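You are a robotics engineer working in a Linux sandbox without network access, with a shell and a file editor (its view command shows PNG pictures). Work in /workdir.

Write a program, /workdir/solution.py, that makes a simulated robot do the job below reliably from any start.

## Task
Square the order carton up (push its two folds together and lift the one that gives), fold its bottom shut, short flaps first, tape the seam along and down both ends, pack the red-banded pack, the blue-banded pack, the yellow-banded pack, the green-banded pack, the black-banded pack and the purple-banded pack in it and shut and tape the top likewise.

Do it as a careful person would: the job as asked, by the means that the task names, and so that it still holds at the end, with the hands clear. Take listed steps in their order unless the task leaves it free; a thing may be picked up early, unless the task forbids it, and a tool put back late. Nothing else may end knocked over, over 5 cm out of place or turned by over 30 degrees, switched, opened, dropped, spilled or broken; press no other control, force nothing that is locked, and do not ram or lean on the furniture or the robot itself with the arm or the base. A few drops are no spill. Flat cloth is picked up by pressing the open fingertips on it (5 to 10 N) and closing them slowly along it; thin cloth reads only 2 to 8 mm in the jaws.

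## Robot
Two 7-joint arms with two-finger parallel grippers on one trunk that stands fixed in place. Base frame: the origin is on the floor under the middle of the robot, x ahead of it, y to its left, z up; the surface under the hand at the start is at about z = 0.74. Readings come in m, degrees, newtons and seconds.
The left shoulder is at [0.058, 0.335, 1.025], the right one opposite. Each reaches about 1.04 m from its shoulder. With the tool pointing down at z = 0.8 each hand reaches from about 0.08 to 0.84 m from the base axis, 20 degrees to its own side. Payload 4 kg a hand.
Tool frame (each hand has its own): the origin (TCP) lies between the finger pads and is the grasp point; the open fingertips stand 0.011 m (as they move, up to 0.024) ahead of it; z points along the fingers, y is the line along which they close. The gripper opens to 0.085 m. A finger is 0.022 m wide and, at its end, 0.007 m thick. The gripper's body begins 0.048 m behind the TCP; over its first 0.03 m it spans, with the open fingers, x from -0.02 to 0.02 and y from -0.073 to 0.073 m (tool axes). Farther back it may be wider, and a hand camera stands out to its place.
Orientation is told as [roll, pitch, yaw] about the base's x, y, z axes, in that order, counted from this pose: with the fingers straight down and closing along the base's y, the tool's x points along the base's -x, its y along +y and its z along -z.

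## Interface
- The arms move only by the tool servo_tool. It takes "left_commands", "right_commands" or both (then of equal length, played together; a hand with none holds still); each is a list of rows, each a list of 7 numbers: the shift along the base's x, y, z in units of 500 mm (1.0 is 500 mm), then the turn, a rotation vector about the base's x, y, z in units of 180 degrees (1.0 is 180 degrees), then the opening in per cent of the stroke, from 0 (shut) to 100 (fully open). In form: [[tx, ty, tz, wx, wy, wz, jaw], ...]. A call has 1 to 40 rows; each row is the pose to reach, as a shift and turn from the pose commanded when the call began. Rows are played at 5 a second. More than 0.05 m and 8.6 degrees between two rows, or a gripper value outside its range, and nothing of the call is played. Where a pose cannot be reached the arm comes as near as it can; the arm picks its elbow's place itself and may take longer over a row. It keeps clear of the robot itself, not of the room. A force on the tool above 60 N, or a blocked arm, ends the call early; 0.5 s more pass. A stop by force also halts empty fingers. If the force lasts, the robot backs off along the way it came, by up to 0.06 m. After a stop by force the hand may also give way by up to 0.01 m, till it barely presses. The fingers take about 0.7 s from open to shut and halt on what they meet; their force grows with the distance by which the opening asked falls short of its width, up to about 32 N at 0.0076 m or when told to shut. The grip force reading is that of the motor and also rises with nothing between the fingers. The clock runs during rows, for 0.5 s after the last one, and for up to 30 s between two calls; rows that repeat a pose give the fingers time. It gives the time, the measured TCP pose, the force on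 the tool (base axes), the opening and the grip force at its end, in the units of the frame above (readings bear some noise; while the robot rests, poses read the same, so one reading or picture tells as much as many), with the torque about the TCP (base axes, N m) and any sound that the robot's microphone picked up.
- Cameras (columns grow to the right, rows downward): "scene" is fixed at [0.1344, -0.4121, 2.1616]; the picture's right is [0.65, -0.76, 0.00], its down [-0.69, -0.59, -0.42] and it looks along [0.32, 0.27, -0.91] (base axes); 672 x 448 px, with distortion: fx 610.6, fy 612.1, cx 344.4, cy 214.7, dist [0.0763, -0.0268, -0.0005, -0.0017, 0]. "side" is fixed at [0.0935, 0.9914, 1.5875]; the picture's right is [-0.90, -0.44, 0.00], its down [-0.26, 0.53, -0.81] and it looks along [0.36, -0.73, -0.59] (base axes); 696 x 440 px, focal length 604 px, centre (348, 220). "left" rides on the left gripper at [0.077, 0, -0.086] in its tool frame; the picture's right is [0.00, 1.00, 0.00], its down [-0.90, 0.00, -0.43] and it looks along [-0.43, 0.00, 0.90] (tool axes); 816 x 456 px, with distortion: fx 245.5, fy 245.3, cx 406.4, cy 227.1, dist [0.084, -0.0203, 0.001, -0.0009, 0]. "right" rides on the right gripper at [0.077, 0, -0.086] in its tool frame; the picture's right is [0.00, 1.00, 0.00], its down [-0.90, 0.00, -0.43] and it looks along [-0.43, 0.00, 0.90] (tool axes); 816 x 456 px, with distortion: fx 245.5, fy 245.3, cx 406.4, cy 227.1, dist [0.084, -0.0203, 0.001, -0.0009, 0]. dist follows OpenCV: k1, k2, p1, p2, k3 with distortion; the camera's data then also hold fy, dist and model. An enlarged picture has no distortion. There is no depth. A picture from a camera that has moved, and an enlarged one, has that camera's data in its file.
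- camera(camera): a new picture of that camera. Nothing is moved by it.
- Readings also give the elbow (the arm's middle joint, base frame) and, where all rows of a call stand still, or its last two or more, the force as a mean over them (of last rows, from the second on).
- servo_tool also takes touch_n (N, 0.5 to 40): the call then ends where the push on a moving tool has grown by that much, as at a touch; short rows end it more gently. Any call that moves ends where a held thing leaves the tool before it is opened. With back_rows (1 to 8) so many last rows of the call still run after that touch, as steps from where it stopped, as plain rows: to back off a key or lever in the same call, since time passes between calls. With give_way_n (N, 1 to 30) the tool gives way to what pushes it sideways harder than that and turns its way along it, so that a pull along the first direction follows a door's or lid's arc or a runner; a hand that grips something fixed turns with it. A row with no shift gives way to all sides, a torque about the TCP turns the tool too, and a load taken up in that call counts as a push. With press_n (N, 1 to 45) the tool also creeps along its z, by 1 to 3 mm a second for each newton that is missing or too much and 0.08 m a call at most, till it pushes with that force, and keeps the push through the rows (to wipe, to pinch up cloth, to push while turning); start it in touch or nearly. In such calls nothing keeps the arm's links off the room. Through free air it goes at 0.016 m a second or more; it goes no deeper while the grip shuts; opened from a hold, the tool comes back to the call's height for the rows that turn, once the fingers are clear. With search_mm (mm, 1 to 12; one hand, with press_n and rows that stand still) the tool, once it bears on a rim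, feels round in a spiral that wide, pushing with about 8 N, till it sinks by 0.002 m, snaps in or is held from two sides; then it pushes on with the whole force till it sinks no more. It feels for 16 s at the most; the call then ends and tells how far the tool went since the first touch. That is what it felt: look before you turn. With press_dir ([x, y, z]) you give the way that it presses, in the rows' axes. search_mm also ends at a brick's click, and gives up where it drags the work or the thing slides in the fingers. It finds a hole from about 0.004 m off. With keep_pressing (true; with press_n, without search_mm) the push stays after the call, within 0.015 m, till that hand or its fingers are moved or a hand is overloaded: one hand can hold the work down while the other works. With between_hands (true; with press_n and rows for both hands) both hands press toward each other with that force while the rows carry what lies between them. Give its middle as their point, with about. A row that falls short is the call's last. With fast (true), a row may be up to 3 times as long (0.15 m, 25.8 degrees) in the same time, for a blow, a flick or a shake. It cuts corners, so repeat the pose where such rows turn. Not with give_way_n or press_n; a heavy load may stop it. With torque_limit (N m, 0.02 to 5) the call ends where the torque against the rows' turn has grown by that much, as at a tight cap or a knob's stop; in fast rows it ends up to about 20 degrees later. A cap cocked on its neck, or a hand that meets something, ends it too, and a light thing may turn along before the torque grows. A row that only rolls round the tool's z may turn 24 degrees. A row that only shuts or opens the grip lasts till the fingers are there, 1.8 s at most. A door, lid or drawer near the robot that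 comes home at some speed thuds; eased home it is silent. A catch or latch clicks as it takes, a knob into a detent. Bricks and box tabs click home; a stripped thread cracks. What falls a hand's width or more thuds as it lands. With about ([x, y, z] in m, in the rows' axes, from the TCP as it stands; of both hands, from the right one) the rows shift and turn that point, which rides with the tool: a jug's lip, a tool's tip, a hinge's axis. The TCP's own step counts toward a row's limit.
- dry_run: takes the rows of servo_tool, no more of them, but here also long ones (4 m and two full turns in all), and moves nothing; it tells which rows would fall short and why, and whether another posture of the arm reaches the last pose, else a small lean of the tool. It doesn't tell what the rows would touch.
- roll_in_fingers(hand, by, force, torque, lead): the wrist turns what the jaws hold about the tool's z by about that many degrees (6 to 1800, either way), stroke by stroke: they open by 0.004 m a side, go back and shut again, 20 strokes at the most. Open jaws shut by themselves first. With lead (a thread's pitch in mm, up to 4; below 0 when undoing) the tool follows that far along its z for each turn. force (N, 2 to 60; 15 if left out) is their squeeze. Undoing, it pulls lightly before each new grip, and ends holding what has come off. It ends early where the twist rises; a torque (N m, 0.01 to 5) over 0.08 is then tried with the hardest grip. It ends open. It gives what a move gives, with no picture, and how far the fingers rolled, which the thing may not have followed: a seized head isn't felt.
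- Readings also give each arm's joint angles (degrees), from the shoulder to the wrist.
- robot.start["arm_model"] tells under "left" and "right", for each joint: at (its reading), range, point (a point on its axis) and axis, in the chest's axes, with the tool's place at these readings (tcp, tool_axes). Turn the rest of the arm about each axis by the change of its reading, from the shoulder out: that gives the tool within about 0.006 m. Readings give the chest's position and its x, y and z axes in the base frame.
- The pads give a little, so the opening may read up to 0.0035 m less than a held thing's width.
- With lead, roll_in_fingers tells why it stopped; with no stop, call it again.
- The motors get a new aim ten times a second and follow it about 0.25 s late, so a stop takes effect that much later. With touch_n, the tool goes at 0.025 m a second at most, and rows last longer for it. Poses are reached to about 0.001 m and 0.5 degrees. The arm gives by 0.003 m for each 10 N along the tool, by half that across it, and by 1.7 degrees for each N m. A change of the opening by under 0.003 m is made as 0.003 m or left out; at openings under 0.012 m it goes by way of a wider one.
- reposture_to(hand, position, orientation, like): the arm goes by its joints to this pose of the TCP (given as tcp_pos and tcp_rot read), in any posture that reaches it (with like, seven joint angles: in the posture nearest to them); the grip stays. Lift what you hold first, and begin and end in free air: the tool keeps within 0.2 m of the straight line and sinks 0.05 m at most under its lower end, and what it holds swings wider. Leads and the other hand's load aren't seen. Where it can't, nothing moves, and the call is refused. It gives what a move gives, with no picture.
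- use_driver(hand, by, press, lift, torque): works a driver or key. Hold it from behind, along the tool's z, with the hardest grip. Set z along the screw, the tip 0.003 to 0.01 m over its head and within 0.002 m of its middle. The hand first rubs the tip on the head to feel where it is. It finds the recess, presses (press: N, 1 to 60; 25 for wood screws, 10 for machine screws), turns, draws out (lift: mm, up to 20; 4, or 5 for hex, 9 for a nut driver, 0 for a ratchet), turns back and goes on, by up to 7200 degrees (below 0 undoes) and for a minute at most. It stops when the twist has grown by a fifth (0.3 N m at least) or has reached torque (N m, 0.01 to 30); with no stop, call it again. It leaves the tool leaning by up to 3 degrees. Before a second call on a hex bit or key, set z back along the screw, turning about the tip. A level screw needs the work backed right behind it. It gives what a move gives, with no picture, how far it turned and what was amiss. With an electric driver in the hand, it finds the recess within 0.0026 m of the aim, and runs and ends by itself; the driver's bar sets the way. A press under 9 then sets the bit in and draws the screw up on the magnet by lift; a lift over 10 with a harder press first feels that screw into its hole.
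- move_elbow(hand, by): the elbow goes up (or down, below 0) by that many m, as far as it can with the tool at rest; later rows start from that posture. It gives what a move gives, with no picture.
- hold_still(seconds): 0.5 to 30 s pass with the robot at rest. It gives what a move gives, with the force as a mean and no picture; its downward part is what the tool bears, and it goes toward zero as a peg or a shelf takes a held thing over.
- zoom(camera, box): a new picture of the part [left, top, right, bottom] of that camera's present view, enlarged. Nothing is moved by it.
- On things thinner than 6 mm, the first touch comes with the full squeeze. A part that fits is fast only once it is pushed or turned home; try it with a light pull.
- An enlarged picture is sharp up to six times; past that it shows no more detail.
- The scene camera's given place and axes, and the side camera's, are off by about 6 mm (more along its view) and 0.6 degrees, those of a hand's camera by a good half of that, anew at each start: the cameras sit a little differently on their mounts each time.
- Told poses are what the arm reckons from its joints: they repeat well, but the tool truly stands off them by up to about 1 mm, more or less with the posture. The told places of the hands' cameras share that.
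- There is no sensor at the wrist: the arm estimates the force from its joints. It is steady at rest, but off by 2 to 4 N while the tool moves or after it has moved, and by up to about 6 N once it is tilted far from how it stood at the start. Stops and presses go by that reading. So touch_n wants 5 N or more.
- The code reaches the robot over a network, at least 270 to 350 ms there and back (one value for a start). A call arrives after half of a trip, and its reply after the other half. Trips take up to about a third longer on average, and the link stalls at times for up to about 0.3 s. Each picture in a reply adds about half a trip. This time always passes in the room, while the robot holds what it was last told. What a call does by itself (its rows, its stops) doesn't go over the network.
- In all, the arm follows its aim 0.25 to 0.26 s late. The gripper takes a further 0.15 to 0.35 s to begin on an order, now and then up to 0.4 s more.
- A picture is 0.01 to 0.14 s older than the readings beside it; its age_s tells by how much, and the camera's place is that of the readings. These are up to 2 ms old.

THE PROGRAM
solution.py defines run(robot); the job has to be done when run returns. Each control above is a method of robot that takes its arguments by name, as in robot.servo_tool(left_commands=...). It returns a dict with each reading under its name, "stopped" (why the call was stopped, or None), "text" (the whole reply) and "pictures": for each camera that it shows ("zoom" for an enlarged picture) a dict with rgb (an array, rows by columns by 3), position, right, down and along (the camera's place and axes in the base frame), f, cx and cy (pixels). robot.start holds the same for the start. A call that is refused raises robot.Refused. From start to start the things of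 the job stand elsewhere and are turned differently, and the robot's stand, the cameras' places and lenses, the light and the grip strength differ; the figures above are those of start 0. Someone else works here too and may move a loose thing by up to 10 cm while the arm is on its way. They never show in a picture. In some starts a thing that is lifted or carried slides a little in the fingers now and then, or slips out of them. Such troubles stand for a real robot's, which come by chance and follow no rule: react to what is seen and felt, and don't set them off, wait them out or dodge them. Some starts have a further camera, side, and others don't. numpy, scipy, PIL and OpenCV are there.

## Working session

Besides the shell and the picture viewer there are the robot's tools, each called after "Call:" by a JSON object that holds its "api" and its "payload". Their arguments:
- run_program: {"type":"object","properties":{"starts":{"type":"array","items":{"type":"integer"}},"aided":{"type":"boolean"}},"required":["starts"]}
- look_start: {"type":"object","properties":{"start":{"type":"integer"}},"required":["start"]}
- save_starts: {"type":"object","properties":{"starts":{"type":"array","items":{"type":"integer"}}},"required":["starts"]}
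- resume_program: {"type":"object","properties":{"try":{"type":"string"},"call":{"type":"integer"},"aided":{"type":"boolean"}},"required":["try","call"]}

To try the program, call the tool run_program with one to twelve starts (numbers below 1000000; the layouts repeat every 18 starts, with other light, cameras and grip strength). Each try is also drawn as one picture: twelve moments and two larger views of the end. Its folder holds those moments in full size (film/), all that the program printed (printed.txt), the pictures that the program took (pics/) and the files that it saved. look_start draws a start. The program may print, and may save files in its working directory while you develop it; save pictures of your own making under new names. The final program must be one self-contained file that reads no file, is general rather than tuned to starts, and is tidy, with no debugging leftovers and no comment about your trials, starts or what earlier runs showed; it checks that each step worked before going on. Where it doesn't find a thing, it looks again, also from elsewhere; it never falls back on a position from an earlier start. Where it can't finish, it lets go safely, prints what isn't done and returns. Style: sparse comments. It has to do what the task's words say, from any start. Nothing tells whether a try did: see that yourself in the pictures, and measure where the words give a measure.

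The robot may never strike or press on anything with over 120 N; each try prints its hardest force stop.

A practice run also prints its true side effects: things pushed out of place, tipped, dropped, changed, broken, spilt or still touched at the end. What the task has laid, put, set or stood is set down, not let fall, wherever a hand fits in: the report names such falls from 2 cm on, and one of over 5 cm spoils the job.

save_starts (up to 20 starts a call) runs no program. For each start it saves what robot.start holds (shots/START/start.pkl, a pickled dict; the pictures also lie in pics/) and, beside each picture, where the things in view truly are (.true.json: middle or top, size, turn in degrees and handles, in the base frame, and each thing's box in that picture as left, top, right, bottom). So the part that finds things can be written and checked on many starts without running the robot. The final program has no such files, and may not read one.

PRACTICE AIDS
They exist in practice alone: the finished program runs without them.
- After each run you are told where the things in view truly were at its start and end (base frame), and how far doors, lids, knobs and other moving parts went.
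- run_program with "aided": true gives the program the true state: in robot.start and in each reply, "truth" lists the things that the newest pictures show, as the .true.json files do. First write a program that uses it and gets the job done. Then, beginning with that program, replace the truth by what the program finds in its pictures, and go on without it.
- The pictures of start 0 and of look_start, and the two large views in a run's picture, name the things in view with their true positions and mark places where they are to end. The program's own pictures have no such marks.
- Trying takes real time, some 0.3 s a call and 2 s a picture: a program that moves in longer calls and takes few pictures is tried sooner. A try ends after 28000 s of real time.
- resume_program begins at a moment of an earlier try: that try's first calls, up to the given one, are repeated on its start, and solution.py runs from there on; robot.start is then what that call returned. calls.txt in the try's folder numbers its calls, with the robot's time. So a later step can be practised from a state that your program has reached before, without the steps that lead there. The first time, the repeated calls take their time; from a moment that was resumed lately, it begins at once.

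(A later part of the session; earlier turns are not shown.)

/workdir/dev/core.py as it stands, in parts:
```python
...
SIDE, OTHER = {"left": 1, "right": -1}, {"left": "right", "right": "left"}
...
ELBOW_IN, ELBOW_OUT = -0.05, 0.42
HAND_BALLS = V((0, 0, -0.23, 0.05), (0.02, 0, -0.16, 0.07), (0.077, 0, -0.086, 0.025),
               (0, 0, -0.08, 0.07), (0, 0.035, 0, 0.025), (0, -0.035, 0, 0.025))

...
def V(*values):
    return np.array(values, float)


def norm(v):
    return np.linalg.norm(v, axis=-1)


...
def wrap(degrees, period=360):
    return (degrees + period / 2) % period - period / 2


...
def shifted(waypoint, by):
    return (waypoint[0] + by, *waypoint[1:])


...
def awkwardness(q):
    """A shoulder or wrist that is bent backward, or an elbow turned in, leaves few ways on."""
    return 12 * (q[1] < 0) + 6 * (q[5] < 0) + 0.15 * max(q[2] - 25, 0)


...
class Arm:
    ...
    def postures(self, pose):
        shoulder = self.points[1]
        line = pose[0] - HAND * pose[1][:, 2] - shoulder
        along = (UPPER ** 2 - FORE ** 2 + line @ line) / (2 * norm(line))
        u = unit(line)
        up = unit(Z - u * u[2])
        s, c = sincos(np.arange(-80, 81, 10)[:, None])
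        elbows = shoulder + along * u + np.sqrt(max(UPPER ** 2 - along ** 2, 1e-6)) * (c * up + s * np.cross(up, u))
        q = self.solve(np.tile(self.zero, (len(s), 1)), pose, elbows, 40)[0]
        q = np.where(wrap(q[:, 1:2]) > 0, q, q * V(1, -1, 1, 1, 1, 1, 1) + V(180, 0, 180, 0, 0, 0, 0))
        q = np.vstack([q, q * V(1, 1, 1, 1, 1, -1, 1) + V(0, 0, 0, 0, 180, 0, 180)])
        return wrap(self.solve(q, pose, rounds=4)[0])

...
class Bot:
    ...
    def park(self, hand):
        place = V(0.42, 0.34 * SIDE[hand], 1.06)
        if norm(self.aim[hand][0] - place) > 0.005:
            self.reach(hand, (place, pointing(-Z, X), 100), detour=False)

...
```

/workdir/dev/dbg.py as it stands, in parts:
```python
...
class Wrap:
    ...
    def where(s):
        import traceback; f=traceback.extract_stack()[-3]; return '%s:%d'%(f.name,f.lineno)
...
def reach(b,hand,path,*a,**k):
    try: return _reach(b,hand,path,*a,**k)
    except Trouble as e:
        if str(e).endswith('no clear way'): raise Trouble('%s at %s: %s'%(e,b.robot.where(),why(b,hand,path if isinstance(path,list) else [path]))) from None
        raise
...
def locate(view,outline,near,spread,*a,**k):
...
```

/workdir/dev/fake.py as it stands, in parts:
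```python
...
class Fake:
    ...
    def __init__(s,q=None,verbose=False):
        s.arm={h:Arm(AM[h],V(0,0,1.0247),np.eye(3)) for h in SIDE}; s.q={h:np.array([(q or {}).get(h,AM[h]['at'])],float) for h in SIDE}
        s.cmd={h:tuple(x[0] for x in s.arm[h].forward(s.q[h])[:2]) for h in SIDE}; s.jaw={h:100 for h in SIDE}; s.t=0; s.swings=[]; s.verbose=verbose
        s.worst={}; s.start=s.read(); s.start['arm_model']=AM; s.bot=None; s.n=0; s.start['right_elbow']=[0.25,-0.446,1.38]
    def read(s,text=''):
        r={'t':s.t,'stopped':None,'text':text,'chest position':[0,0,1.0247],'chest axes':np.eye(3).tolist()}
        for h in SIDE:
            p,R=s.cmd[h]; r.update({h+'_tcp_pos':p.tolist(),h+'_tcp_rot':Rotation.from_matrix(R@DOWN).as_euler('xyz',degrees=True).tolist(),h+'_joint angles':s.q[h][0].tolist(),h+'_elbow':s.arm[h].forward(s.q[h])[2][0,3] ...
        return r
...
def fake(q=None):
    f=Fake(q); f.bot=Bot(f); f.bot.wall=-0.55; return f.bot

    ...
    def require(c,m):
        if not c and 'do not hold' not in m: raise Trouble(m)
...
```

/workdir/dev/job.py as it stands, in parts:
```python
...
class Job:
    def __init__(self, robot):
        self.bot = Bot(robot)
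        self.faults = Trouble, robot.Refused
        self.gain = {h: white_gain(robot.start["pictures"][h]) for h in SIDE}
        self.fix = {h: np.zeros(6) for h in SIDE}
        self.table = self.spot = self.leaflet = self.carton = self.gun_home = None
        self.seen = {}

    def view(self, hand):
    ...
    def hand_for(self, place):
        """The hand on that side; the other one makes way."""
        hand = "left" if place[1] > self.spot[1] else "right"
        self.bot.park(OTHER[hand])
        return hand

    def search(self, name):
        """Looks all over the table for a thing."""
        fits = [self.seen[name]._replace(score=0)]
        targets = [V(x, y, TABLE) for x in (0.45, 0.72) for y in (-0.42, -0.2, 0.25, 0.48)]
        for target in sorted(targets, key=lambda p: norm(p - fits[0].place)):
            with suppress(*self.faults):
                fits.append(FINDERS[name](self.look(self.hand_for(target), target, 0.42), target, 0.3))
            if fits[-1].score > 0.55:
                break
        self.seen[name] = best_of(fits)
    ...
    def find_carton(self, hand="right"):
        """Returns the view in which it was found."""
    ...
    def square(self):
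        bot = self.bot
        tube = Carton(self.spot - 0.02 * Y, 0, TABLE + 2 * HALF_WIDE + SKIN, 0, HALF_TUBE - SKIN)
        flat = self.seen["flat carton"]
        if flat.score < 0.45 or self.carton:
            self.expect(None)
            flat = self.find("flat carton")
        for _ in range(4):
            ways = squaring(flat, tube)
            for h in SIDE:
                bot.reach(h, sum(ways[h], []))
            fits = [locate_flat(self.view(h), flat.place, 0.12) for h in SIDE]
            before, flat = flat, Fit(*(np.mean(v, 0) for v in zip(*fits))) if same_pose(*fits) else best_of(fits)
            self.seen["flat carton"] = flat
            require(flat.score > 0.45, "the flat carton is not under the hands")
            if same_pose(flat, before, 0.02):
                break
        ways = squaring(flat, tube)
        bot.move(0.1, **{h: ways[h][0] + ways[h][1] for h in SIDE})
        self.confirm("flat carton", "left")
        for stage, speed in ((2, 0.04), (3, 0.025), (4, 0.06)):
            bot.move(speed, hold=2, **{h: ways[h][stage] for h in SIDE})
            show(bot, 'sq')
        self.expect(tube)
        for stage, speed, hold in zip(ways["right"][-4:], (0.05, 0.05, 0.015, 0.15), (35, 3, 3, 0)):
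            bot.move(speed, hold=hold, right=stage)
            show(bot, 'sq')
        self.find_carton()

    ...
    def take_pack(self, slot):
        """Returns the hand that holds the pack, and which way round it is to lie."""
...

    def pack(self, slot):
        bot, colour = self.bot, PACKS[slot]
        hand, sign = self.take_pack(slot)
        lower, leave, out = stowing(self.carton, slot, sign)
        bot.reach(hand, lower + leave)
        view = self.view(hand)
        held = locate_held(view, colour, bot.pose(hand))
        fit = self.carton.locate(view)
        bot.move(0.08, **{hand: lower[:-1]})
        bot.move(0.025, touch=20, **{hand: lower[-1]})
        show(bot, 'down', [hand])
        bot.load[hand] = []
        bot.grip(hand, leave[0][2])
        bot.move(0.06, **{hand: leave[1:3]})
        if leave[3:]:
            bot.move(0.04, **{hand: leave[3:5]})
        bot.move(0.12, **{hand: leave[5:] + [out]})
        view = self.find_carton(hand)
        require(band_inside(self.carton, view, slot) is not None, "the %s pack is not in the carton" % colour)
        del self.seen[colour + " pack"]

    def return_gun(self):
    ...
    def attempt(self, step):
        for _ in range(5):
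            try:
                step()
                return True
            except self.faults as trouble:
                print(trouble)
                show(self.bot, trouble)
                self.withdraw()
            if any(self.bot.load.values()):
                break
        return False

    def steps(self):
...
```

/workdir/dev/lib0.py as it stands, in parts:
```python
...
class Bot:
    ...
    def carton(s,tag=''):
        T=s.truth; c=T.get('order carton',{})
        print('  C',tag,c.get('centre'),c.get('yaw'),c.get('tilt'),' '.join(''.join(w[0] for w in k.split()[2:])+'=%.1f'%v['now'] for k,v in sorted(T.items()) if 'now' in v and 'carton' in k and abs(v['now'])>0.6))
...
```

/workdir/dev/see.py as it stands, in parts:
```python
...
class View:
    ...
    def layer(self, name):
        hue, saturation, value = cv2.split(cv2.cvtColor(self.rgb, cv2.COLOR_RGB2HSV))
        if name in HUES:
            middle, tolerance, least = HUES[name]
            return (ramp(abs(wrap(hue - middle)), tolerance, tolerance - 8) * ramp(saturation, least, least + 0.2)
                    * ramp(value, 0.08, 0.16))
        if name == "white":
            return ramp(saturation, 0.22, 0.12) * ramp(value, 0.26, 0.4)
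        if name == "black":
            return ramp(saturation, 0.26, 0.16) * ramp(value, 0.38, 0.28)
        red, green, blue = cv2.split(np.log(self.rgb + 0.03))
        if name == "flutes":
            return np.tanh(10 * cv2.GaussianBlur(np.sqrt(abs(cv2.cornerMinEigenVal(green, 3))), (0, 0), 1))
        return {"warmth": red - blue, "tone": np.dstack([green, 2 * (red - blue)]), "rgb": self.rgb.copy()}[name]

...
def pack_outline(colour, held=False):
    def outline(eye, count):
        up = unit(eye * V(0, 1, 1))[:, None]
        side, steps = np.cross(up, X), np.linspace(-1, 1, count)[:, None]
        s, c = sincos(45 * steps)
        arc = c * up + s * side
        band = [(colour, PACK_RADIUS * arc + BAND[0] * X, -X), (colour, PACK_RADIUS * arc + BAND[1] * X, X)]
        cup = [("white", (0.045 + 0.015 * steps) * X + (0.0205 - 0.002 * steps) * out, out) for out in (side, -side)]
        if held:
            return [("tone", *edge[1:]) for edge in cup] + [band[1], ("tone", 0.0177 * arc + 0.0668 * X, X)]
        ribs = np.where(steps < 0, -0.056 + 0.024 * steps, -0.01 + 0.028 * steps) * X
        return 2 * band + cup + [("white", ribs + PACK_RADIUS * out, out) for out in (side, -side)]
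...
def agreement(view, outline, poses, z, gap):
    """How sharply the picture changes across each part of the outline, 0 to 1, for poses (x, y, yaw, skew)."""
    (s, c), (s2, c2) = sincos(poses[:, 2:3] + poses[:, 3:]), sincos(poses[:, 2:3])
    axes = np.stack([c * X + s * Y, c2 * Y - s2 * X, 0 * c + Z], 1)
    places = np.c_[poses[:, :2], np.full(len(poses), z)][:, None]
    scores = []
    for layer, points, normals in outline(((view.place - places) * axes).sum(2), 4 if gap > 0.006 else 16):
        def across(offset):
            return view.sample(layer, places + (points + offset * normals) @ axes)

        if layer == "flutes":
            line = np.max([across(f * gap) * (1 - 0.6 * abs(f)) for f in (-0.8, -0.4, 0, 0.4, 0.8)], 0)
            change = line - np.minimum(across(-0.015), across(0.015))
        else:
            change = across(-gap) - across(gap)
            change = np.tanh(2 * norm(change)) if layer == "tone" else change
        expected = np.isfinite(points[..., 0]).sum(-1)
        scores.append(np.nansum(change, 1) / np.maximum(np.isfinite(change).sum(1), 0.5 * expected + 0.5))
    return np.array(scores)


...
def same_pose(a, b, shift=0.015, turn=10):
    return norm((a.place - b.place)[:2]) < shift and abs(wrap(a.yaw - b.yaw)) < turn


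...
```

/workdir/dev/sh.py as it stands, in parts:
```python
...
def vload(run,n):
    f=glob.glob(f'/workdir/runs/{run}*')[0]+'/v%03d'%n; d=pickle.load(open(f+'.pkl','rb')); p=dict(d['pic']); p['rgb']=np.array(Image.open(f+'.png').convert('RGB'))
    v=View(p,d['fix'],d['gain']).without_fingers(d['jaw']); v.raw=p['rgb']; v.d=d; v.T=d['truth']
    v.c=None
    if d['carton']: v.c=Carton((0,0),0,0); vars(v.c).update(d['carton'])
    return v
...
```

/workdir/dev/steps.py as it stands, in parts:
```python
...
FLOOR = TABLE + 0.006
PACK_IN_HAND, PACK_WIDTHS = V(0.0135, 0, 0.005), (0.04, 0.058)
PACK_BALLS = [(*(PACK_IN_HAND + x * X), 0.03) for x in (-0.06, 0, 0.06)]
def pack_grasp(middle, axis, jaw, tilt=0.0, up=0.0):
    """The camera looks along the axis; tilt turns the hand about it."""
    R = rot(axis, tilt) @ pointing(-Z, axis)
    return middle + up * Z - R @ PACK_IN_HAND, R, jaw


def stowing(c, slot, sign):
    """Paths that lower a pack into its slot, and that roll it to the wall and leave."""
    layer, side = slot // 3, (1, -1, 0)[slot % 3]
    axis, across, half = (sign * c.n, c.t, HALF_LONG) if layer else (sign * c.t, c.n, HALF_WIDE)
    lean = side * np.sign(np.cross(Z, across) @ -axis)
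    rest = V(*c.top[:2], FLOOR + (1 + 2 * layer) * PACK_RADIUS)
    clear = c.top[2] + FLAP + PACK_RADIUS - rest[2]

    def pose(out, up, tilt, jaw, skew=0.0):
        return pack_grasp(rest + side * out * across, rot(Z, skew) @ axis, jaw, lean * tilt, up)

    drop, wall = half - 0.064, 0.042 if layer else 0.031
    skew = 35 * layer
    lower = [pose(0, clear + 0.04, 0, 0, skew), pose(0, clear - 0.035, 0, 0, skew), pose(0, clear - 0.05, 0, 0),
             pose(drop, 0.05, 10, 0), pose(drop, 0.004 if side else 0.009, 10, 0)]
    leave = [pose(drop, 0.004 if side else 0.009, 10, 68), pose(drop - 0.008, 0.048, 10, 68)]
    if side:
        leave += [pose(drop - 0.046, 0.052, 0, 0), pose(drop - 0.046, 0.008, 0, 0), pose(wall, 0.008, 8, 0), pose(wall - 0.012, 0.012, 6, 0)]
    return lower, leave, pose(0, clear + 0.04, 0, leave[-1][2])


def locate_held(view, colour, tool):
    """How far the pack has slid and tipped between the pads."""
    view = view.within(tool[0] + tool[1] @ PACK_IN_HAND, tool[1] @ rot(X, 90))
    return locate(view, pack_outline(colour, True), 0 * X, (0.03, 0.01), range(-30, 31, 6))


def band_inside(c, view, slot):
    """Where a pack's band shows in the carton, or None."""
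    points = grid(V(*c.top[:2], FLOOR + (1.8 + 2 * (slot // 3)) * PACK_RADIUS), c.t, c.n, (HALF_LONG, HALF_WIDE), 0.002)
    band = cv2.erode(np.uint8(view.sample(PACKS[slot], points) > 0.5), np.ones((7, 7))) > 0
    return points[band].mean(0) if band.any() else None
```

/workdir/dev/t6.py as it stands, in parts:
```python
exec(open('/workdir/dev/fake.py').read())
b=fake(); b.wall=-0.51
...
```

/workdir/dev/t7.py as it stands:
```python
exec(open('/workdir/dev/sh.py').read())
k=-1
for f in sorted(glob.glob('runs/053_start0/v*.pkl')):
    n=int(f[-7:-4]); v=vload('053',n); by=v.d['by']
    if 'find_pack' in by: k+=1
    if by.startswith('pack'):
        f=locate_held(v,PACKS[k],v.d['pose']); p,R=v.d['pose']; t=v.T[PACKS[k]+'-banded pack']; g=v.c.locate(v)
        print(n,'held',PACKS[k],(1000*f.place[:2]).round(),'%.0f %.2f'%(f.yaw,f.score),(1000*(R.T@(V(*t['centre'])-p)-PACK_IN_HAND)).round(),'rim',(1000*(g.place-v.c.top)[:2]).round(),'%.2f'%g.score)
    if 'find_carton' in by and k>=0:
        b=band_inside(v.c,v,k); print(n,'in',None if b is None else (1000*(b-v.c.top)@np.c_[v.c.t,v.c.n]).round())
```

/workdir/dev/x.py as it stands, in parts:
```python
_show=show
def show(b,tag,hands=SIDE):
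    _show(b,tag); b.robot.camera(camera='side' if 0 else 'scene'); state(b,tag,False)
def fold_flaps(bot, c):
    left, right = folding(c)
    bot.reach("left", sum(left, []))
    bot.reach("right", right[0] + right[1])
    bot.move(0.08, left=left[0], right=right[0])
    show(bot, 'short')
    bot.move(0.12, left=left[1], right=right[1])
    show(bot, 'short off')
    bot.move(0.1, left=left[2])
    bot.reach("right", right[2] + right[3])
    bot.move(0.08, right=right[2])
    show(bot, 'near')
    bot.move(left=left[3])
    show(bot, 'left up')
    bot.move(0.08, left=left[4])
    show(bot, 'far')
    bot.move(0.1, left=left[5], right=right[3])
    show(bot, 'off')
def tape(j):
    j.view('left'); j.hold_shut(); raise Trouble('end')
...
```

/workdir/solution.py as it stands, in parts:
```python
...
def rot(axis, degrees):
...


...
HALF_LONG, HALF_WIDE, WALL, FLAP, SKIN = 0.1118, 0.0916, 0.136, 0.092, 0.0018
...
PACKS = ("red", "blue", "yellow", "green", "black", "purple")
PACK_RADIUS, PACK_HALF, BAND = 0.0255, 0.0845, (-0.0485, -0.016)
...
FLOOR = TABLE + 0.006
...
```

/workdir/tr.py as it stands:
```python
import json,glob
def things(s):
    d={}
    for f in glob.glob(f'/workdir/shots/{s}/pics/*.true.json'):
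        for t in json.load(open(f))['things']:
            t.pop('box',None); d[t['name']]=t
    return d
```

```bash
cd /workdir && python3 - <<'E'
s=open('dev/core.py').read()
s=s.replace('''HAND_BALLS = V((0, 0, -0.23, 0.05), (0.02, 0, -0.16, 0.07), (0.077, 0, -0.086, 0.025),
               (0, 0, -0.08, 0.07), (0, 0.035, 0, 0.025), (0, -0.035, 0, 0.025))''','''HAND_BALLS = np.array([(0, 0, -0.23, 0.05), (0.02, 0, -0.16, 0.07), (0.077, 0, -0.086, 0.025),
                       (0, 0, -0.08, 0.07), (0, 0.035, 0, 0.025), (0, -0.035, 0, 0.025)])''')
open('dev/core.py','w').write(s)
s=open('dev/fake.py').read()
s=s.replace("h+'_ft_force':[0,0,0]","h+'_ft_force':[0,SIDE[h]*10*s.n,0]")
open('dev/fake.py','w').write(s)
E
python3 dev/t7.py; time ./off 0 1
```

```text
165 held red [-9.  7.] -18 0.62 [-0. -1.  2.] rim [-117.  109.] 0.04
167 held red [ 16. -19.] 27 0.74 [ 1. -1.  1.] rim [ 7. -4.] 0.22
175 in [32. 66.]
183 held blue [-1.  0.] 6 0.63 [-0. -1.  1.] rim [-29. 109.] 0.06
186 held blue [-1. -1.] -0 0.81 [ 0.  0. -0.] rim [ 18. -11.] 0.28
194 in [-30. -66.]
202 held yellow [ 5. -5.] -20 0.66 [ 0. -1.  1.] rim [25. 99.] 0.04
204 held yellow [0. 0.] -2 0.81 [0. 1. 1.] rim [ 16. -11.] 0.27
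211 in [-30.  -2.]
219 held green [ 1. -5.] 24 0.68 [ 1. -0.  1.] rim [ 54. 104.] 0.04
221 held green [ 0. -1.] -6 0.75 [1. 0. 1.] rim [-0. -1.] 0.44
229 in [ 73. -35.]
237 held black [23. -3.] 31 0.60 [-3.  1.  1.] rim [-122. -126.] 0.01
239 held black [12. -8.] 16 0.74 [-2. -0.  5.] rim [1. 1.] 0.44
247 in [-67. -31.]
255 held purple [ 17. -11.] 23 0.66 [-1.  1.  7.] rim [  29. -130.] 0.03
257 held purple [12. -6.] -19 0.72 [-2.  0.  7.] rim [0. 2.] 0.45
264 in [ -3. -33.]Traceback (most recent call last):
  File "/workdir/dev/offall.py", line 5, in <module>
    j=layout(s); j.bot.robot.verbose=bool(os.environ.get('V')); t0=time.time()
  File "<string>", line 80, in layout
  File "<string>", line 60, in begun
  File "<string>", line 52, in fake
  File "<string>", line 11, in __init__
  File "<string>", line 15, in read
AttributeError: 'Fake' object has no attribute 'n'
Traceback (most recent call last):
  File "/workdir/dev/offall.py", line 5, in <module>
    j=layout(s); j.bot.robot.verbose=bool(os.environ.get('V')); t0=time.time()
  File "<string>", line 80, in layout
  File "<string>", line 60, in begun
  File "<string>", line 52, in fake
  File "<string>", line 11, in __init__
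  File "<string>", line 15, in read
AttributeError: 'Fake' object has no attribute 'n'

real	0m0.431s
user	0m0.717s
sys	0m0.110s
```

```bash
cd /workdir && python3 - <<'E'
s=open('dev/fake.py').read()
s=s.replace("s.worst={}; s.start=s.read()","s.n=0; s.worst={}; s.start=s.read()")
open('dev/fake.py','w').write(s)
s=open('dev/see.py').read()
s=s.replace('''            return [("tone", *edge[1:]) for edge in cup] + [band[1], ("tone", 0.0177 * arc + 0.0668 * X, X)]''','''            return [band[1], ("light", 0.0177 * arc + 0.0668 * X, X),
                    *(("light", (0.06 + 0.005 * steps) * X + 0.0185 * out, out) for out in (side, -side))]''')
s=s.replace('''return {"warmth": red - blue, "tone": np.dstack([green, 2 * (red - blue)]), "rgb": self.rgb.copy()}[name]''','''return {"warmth": red - blue, "light": green, "tone": np.dstack([green, 2 * (red - blue)]), "rgb": self.rgb.copy()}[name]''')
s=s.replace('''            change = np.tanh(2 * norm(change)) if layer == "tone" else change''','''            change = np.tanh(2 * norm(change)) if layer == "tone" else np.tanh(3 * change) if layer == "light" else change''')
open('dev/see.py','w').write(s)
s=open('dev/steps.py').read()
s=s.replace("0 * X, (0.03, 0.01), range(-30, 31, 6))","0 * X, (0.02, 0.01), [0], free=(1, 1, 0, 0))").replace("How far the pack has slid and tipped between the pads.","How far the pack has slid between the pads, along the tool's x and z.")
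open('dev/steps.py','w').write(s)
E
sed -i 's/b=band_inside(v.c,v,k); print(n,.in.,/b=band_inside(v.c,v,k); print(n,[int(band_inside(v.c,v,i) is not None) for i in range(6)],/' dev/t7.py; python3 dev/t7.py | cut -d'r' -f1-9 | cut -c1-62; time ./off 0 1
```

```text
165 held red [-3.  3.] 0 0.51 [-0. -1.  2.] rim [-117.  109.] 
167 held red [-1.  0.] 0 0.68 [ 1. -1.  1.] rim [ 7. -4.] 0.22
175 [1, 0, 0, 0, 0, 0] [32. 66.]
183 held blue [-2.  3.] 0 0.65 [-0. -1.  1.] rim [-29. 109.] 0
186 held blue [-1. -1.] 0 0.88 [ 0.  0. -0.] rim [ 18. -11.] 0
194 [1, 1, 0, 0, 0, 0] [-30. -66.]
202 held yellow [-2.  3.] 0 0.60 [ 0. -1.  1.] rim [25. 99.] 0
204 held yellow [-0. -0.] 0 0.88 [0. 1. 1.] rim [ 16. -11.] 0.
211 [1, 1, 1, 0, 0, 0] [-30.  -2.]
219 held green [ 0. -0.] 0 0.91 [ 1. -0.  1.] rim [ 54. 104.] 
221 held green [-0. -1.] 0 0.77 [1. 0. 1.] rim [-0. -1.] 0.44
229 [1, 1, 1, 1, 1, 0] [ 73. -35.]
237 held black [-1. -3.] 0 0.33 [-3.  1.  1.] rim [-122. -126.
239 held black [-1.  4.] 0 0.57 [-2. -0.  5.] rim [1. 1.] 0.44
247 [1, 1, 1, 1, 1, 0] [-67. -31.]
255 held purple [1. 5.] 0 0.75 [-1.  1.  7.] rim [  29. -130.]
257 held purple [0. 5.] 0 0.87 [-2.  0.  7.] rim [0. 2.] 0.45
264 [1, 1, 0, 1, 1, 1] [ -3. -33.]
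1 {} swings 32 t 970 cpu 63
0 {} swings 39 t 984 cpu 74
real	1m14.108s
user	2m16.761s
sys	0m0.214s
```

```bash
cd /workdir && (./off 2 3 4 5 6 7 8 9 10 11 12 13 14 15 16 17 > off.log 2>&1 &) ; cat > dev/t7.py <<'E'
exec(open('/workdir/dev/sh.py').read())
def inside(c,view,slot,k):
    view=copy(view); view.maps={}; view.rgb=view.rgb*k
    return locate(view,pack_outline(PACKS[slot]),V(*c.top[:2],FLOOR+(1+2*(slot//3))*PACK_RADIUS),0.11,range(-180,180,12),(PACKS[slot],V(np.mean(BAND),0,0.02)))
for n in (175,194,211,229,247,264):
    v=vload('053',n)
    print(n,*[[int(100*inside(v.c,v,i,k).score) for i in range(6)] for k in (1,1.25,1.5)])
E
python3 dev/t7.py
```

```text
175 [48, 0, 0, 0, 20, 0] [56, 0, 0, 0, 15, 0] [70, 0, 0, 0, 0, 0]
194 [45, 42, 0, 0, 20, 0] [52, 56, 0, 0, 16, 0] [59, 54, 0, 0, 17, 0]
211 [46, 43, 78, 0, 18, 0] [52, 53, 78, 0, 15, 0] [74, 48, 78, 0, 9, 0]
229 [61, 37, 66, 21, 26, 0] [68, 50, 74, 27, 23, 0] [69, 53, 69, 24, 25, 0]
247 [65, 54, 42, 28, 43, 0] [69, 58, 44, 25, 43, 0] [69, 57, 45, 24, 40, 0]
264 [27, 23, 0, 22, 42, 38] [29, 25, 0, 26, 42, 43] [29, 23, 0, 27, 31, 43]
```

```bash
cd /workdir && python3 - <<'E'
s=open('dev/steps.py').read()
old=s[s.index('def stowing('):s.index('def locate_held')]
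s=s.replace(old,'''def stowing(c, slot, sign, slid=0 * X):
    """Paths that lower a pack into its slot, and that roll it to the wall and leave."""
    layer, side = slot // 3, (1, -1, 0)[slot % 3]
    axis, across, half = (sign * c.n, c.t, HALF_LONG) if layer else (sign * c.t, c.n, HALF_WIDE)
    lean = side * np.sign(np.cross(Z, across) @ -axis)
    rest = V(*c.top[:2], FLOOR + (1 + 2 * layer) * PACK_RADIUS)
    clear = c.top[2] + FLAP + PACK_RADIUS - rest[2]

    def pose(out, up, tilt, jaw, skew=0.0):
        return pack_grasp(rest + side * out * across, rot(Z, skew) @ axis, jaw, lean * tilt, up)

    drop, wall, skew = half - 0.064, 0.042 if layer else 0.031, 35 * layer
    low = 0.004 if side else 0.009
    way = [pose(0, clear + 0.04, 0, 0, skew), pose(0, clear - 0.035, 0, 0, skew), pose(0, clear - 0.05, 0, 0),
           pose(drop, 0.05, 10, 0), pose(drop, low, 10, 0), pose(drop, low, 10, 68), pose(drop - 0.008, 0.053, 10, 68)]
    way = [shifted(w, -w[1] @ slid) for w in way]
    if side:
        way += [pose(drop - 0.046, 0.057, 0, 0), pose(drop - 0.046, 0.013, 0, 0), pose(wall, 0.013, 8, 0), pose(wall - 0.012, 0.017, 6, 0)]
    return way[:5], way[5:], pose(0, clear + 0.04, 0, way[-1][2])


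''')
s=s.replace("V(0.0135, 0, 0.005), (0.04","V(0.0135, 0, 0), (0.04")
s=s.replace('''    return locate(view, pack_outline(colour, True), 0 * X, (0.02, 0.01), [0], free=(1, 1, 0, 0))''','''    fit = locate(view, pack_outline(colour, True), 0 * X, (0.02, 0.01), [0], free=(1, 1, 0, 0))
    return fit._replace(place=rot(X, 90) @ fit.place)''').replace(", along the tool's x and z.",", in the tool's axes.")
open('dev/steps.py','w').write(s)
s=open('dev/job.py').read()
s=s.replace('''        hand, sign = self.take_pack(slot)
        lower, leave, out = stowing(self.carton, slot, sign)
        bot.reach(hand, lower + leave)
        view = self.view(hand)
        held = locate_held(view, colour, bot.pose(hand))
        fit = self.carton.locate(view)
''','''        hand, sign = self.take_pack(slot)
        bot.reach(hand, sum(stowing(c, slot, sign)[:2], []))
        view = self.view(hand)
        held = locate_held(view, PACKS[slot], bot.pose(hand))
        require(held.score > 0.3 and norm(held.place) < 0.02, "the pack has shifted in the fingers")
        require(same_pose(c.locate(view), c, 0.035), "the carton has moved")
        lower, leave, out = stowing(c, slot, sign, held.place)
''')
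s=s.replace('''    def pack(self, slot):
        bot, colour = self.bot, PACKS[slot]
''','''    def stow(self, slot):
        bot, c = self.bot, self.carton
''')
s=s.replace('''        view = self.find_carton(hand)
        require(band_inside(self.carton, view, slot) is not None, "the %s pack is not in the carton" % colour)
        del self.seen[colour + " pack"]
''','''        return hand

    def packed(self, slot, hand="right"):
        view = self.find_carton(hand)
        return band_inside(self.carton, view, slot) is not None

    def pack(self, slot):
        if not (self.retrying and self.packed(slot) and slot != 4):
            require(self.packed(slot, self.stow(slot)), "the %s pack is not in the carton" % PACKS[slot])
        del self.seen[PACKS[slot] + " pack"]
''')
s=s.replace('''        for _ in range(5):
            try:
                step()''','''        for self.retrying in range(5):
            try:
                step()''').replace("        self.seen = {}\n","        self.seen, self.retrying = {}, False\n").replace("if flat.score < 0.45 or self.carton:","if flat.score < 0.45 or self.retrying:")
open('dev/job.py','w').write(s)
E
sleep 540; cat off.log
```

```text
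3 {} swings 28 t 955 cpu 76
2 {} swings 35 t 951 cpu 81
4 TROUBLE stand it bottom up the right  at find_carton:97: path 39 | {'wall': (-2, 8)} of 24 then 8 | {'wall': (-1, 27), 'slack': (-171, 72, [49, 10, 61, 97, -9, 78, -346])} of 72 then -171 4 {} swings 6 t 145 cpu 12
5 {'lim': (6, 'fold_flaps:164')} swings 36 t 950 cpu 92
6 {} swings 41 t 980 cpu 93
8 {} swings 31 t 959 cpu 82
7 {} swings 41 t 1023 cpu 96
9 {} swings 30 t 980 cpu 80
10 {'lim': (4, 'fold_flaps:169')} swings 28 t 956 cpu 91
11 {} swings 38 t 995 cpu 92
12 {} swings 30 t 929 cpu 85
14 {} swings 31 t 967 cpu 79
13 {'lim': (6, 'fold_flaps:164')} swings 34 t 975 cpu 90
```

```bash
cd /workdir && sleep 45; tail -3 off.log; python3 - <<'E'
s=open('dev/core.py').read()
s=s.replace("place = V(0.42, 0.34 * SIDE[hand], 1.06)","place = V(0.42, max(0.34 * SIDE[hand], self.wall + 0.22), 1.06)")
open('dev/core.py','w').write(s)
E
python3 -c "
import pickle
for s,d in pickle.load(open('dev/layouts.pkl','rb')).items() if isinstance(pickle.load(open('dev/layouts.pkl','rb')),dict) else enumerate(pickle.load(open('dev/layouts.pkl','rb'))): print(s,[round(float(x),3) for x in d['edges']],d['gun'][0][:2].round(2),end='; ')
"; ./off 4; echo > dev/x.py; ./mk2 -
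```

```text
13 {'lim': (6, 'fold_flaps:164')} swings 34 t 975 cpu 90
16 TROUBLE tip it on its end the right  at quarter_turn:93: path 32 | {'slack': (9, 24, [14, 58, 28, 121, 82, -112, -97])} of 24 then -57 | {'slack': (-89, 80, [-2, 55, 5, 120, 88, -94, 265])} of 80  16 {} swings 24 t 459 cpu 54
15 {} swings 30 t 975 cpu 67
0 [0.38, -0.685] [ 0.5  -0.39]; 1 [0.28, -0.63] [ 0.4  -0.34]; 2 [0.38, -0.635] [ 0.5  -0.34]; 3 [0.435, -0.67] [ 0.54 -0.36]; 4 [0.38, -0.525] [ 0.54 -0.23]; 5 [0.435, -0.53] [ 0.62 -0.24]; 6 [0.335, -0.625] [ 0.5  -0.35]; 7 [0.48, -0.53] [ 0.67 -0.22]; 8 [0.385, -0.68] [ 0.52 -0.36]; 9 [0.38, -0.63] [ 0.52 -0.29]; 10 [0.435, -0.58] [ 0.54 -0.24]; 11 [0.43, -0.675] [ 0.54 -0.37]; 12 [0.38, -0.58] [ 0.5  -0.29]; 13 [0.33, -0.54] [ 0.45 -0.24]; 14 [0.29, -0.59] [ 0.41 -0.31]; 15 [0.435, -0.685] [ 0.61 -0.37]; 16 [0.34, -0.625] [ 0.49 -0.34]; 17 [0.43, -0.64] [ 0.57 -0.37]; 4 {} swings 35 t 960 cpu 79
```

```bash
cd /workdir && tail -1 off.log; V="tape tip_on_end" ./off 16 | cut -c1-200 | tail -32
```

```text
17 {} swings 36 t 977 cpu 76
l hand_for:58 + -79:21 -59:39 -39:27 -19:14 0:8 20:17 40:29 60:39 80:23 - -80:21 -59:31 -39:21 -20:8 20:10 40:24 60:35 80:23
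     -> ['le'] [ 62  21  88  98 -22  82  29] [ 62  21  88  98 -22  82  29]
r find:78 + -40:30 -20:26 0:19 20:24 40:36 60:33 80:25 - -40:30 -20:18 20:22 40:36 60:33 80:25
     -> ['re'] [-20  21 -25 109  14  42 -11] [-20  21 -25 109  14  42 -11]
r drag_gun:205 + -40:34 -20:25 0:20 20:26 40:35 60:33 80:18 - -40:34 -20:18 20:24 40:35 60:33 80:18
     -> [] [-17  28 -23 105  17  40 -14] [-17  30 -23 102  18  42 -14]
r find:78 + -40:33 -20:28 0:22 20:26 40:37 60:34 80:26 - -40:33 -20:17 20:22 40:37 60:34 80:26
     -> [] [-20  23 -26 106  15  44 -12] [-20  23 -26 106  15  44 -12]
l hold_shut:182 + 60:20 80:25 - 60:20 80:25
     -> ['l', 'le'] [-41  28 -87 103  39  40 -17] [-29  52 -69  79  21  61 -33]
r take_gun:217 + 40:13 60:12 - 40:13 60:12
     -> ['r', 're'] [-39  34 -50 135 139  34  51] [-20  15 -28 121  84  10  96]
r run_tape:228 + -80:34 -60:28 -40:19 -20:15 0:13 20:15 40:25 60:23 79:6 - 20:15 40:25 60:23 79:6
     -> [] [  1  28 -37  55   2  58  20] [ 18  15 -25  88  19  32   3]
r tape:279 + 20:13 40:12 60:12 - 20:13 40:13 60:12
     -> ['re'] [-28  17 -39 121  87  14  94] [-33  60 -43 138 156  58  45]
l tape_holds:262 + 20:13 40:28 60:38 80:39 - 20:15 40:28 60:39 80:39
     -> [] [ -24   45 -113  105   71   86  134] [ -24   45 -113  105   71   86  134]
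r tape_holds:262 + -80:27 -60:30 -40:30 -20:26 0:20 20:10 - -80:9 -20:22 0:20 20:10
     -> ['r'] [  -7   59  -19   28  153 -104 -149] [  -7   59  -19   28  153 -104 -149]
l find_carton:97 + -79:21 -59:39 -39:27 -19:14 0:8 20:17 40:29 60:39 80:23 - -80:21 -59:31 -39:21 -20:8 20:10 40:24 60:35 80:23
     -> [] [-56  20 -73  94  20  80 -20] [-56  20 -73  94  20  80 -20]
r find_carton:98 + -79:6 -59:21 -39:34 -19:37 1:35 21:36 40:36 60:27 80:14 - -79:6 -59:21 -39:34 -19:17 21:7 40:17 60:11 80:5
r find_carton:98 + -40:29 -20:17 0:8 20:14 39:27 59:39 79:21 - -40:23 -20:9 20:8 39:21 59:31 80:21
     -> ['r'] [  57   14   74   97  166  -79 -161] [  57   14   74   97  166  -79 -161]
     -> ['r', 're'] [ 55  36  34  45 166 -95 150] [ 55  36  34  45 166 -95 150]
l quarter_turn:93 + 0:26 20:23 40:15 - 
     -> ['le', 'le'] [-30  76 -38  62 -48  84  35] [-12  54  -9  61 -44  82 -66]
r quarter_turn:93 + -20:31 0:32 20:12 - 
r quarter_turn:93 + -40:29 -20:17 0:8 20:14 39:27 59:39 79:21 - -40:23 -20:9 20:8 39:21 59:31 80:21
     -> ['re'] [  59   16   78   98  164  -80 -159] [  59   16   78   98  164  -80 -159]
16 TROUBLE tip it on its end the right  at quarter_turn:93: path 32 | {'slack': (9, 24, [14, 58, 28, 121, 82, -112, -97])} of 24 then -57 | {'slack': (-89, 80, [-2, 55, 5, 120, 88, -94, 265])} of 80  
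```

```bash
cd /workdir && python3 - <<'E'
s=open('dev/core.py').read()
s=s.replace("        q = np.vstack([q, q * V(1, 1, 1, 1, 1, -1, 1) + V(0, 0, 0, 0, 180, 0, 180)])\n","        q = np.where(wrap(q[:, 5:6]) > 0, q, q * V(1, 1, 1, 1, 1, -1, 1) + V(0, 0, 0, 0, 180, 0, 180))\n")
s=s.replace("12 * (q[1] < 0) + 6 * (q[5] < 0)","12 * (q[1] < 0) + 25 * (q[5] < 0)")
open('dev/core.py','w').write(s)
E
(./off 16 0 1 2 3 4 5 6 7 8 9 10 11 12 13 14 15 17 > off.log 2>&1 &); sleep 570; cat off.log | cut -c1-250
```

```text
16 {} swings 37 t 970 cpu 62
0 {} swings 38 t 977 cpu 68
1 {} swings 34 t 967 cpu 60
2 {} swings 35 t 940 cpu 59
3 {} swings 27 t 939 cpu 58
4 {} swings 34 t 948 cpu 74
5 {'lim': (7, 'fold_flaps:164')} swings 35 t 941 cpu 82
6 {} swings 39 t 957 cpu 84
7 {} swings 41 t 1016 cpu 88
8 {} swings 31 t 947 cpu 69
9 {} swings 30 t 968 cpu 68
10 {'lim': (4, 'fold_flaps:169')} swings 28 t 947 cpu 77
11 {} swings 36 t 981 cpu 82
12 {} swings 30 t 920 cpu 75
```

```bash
cd /workdir && ./mk2 -
```

```text
(no output)
```

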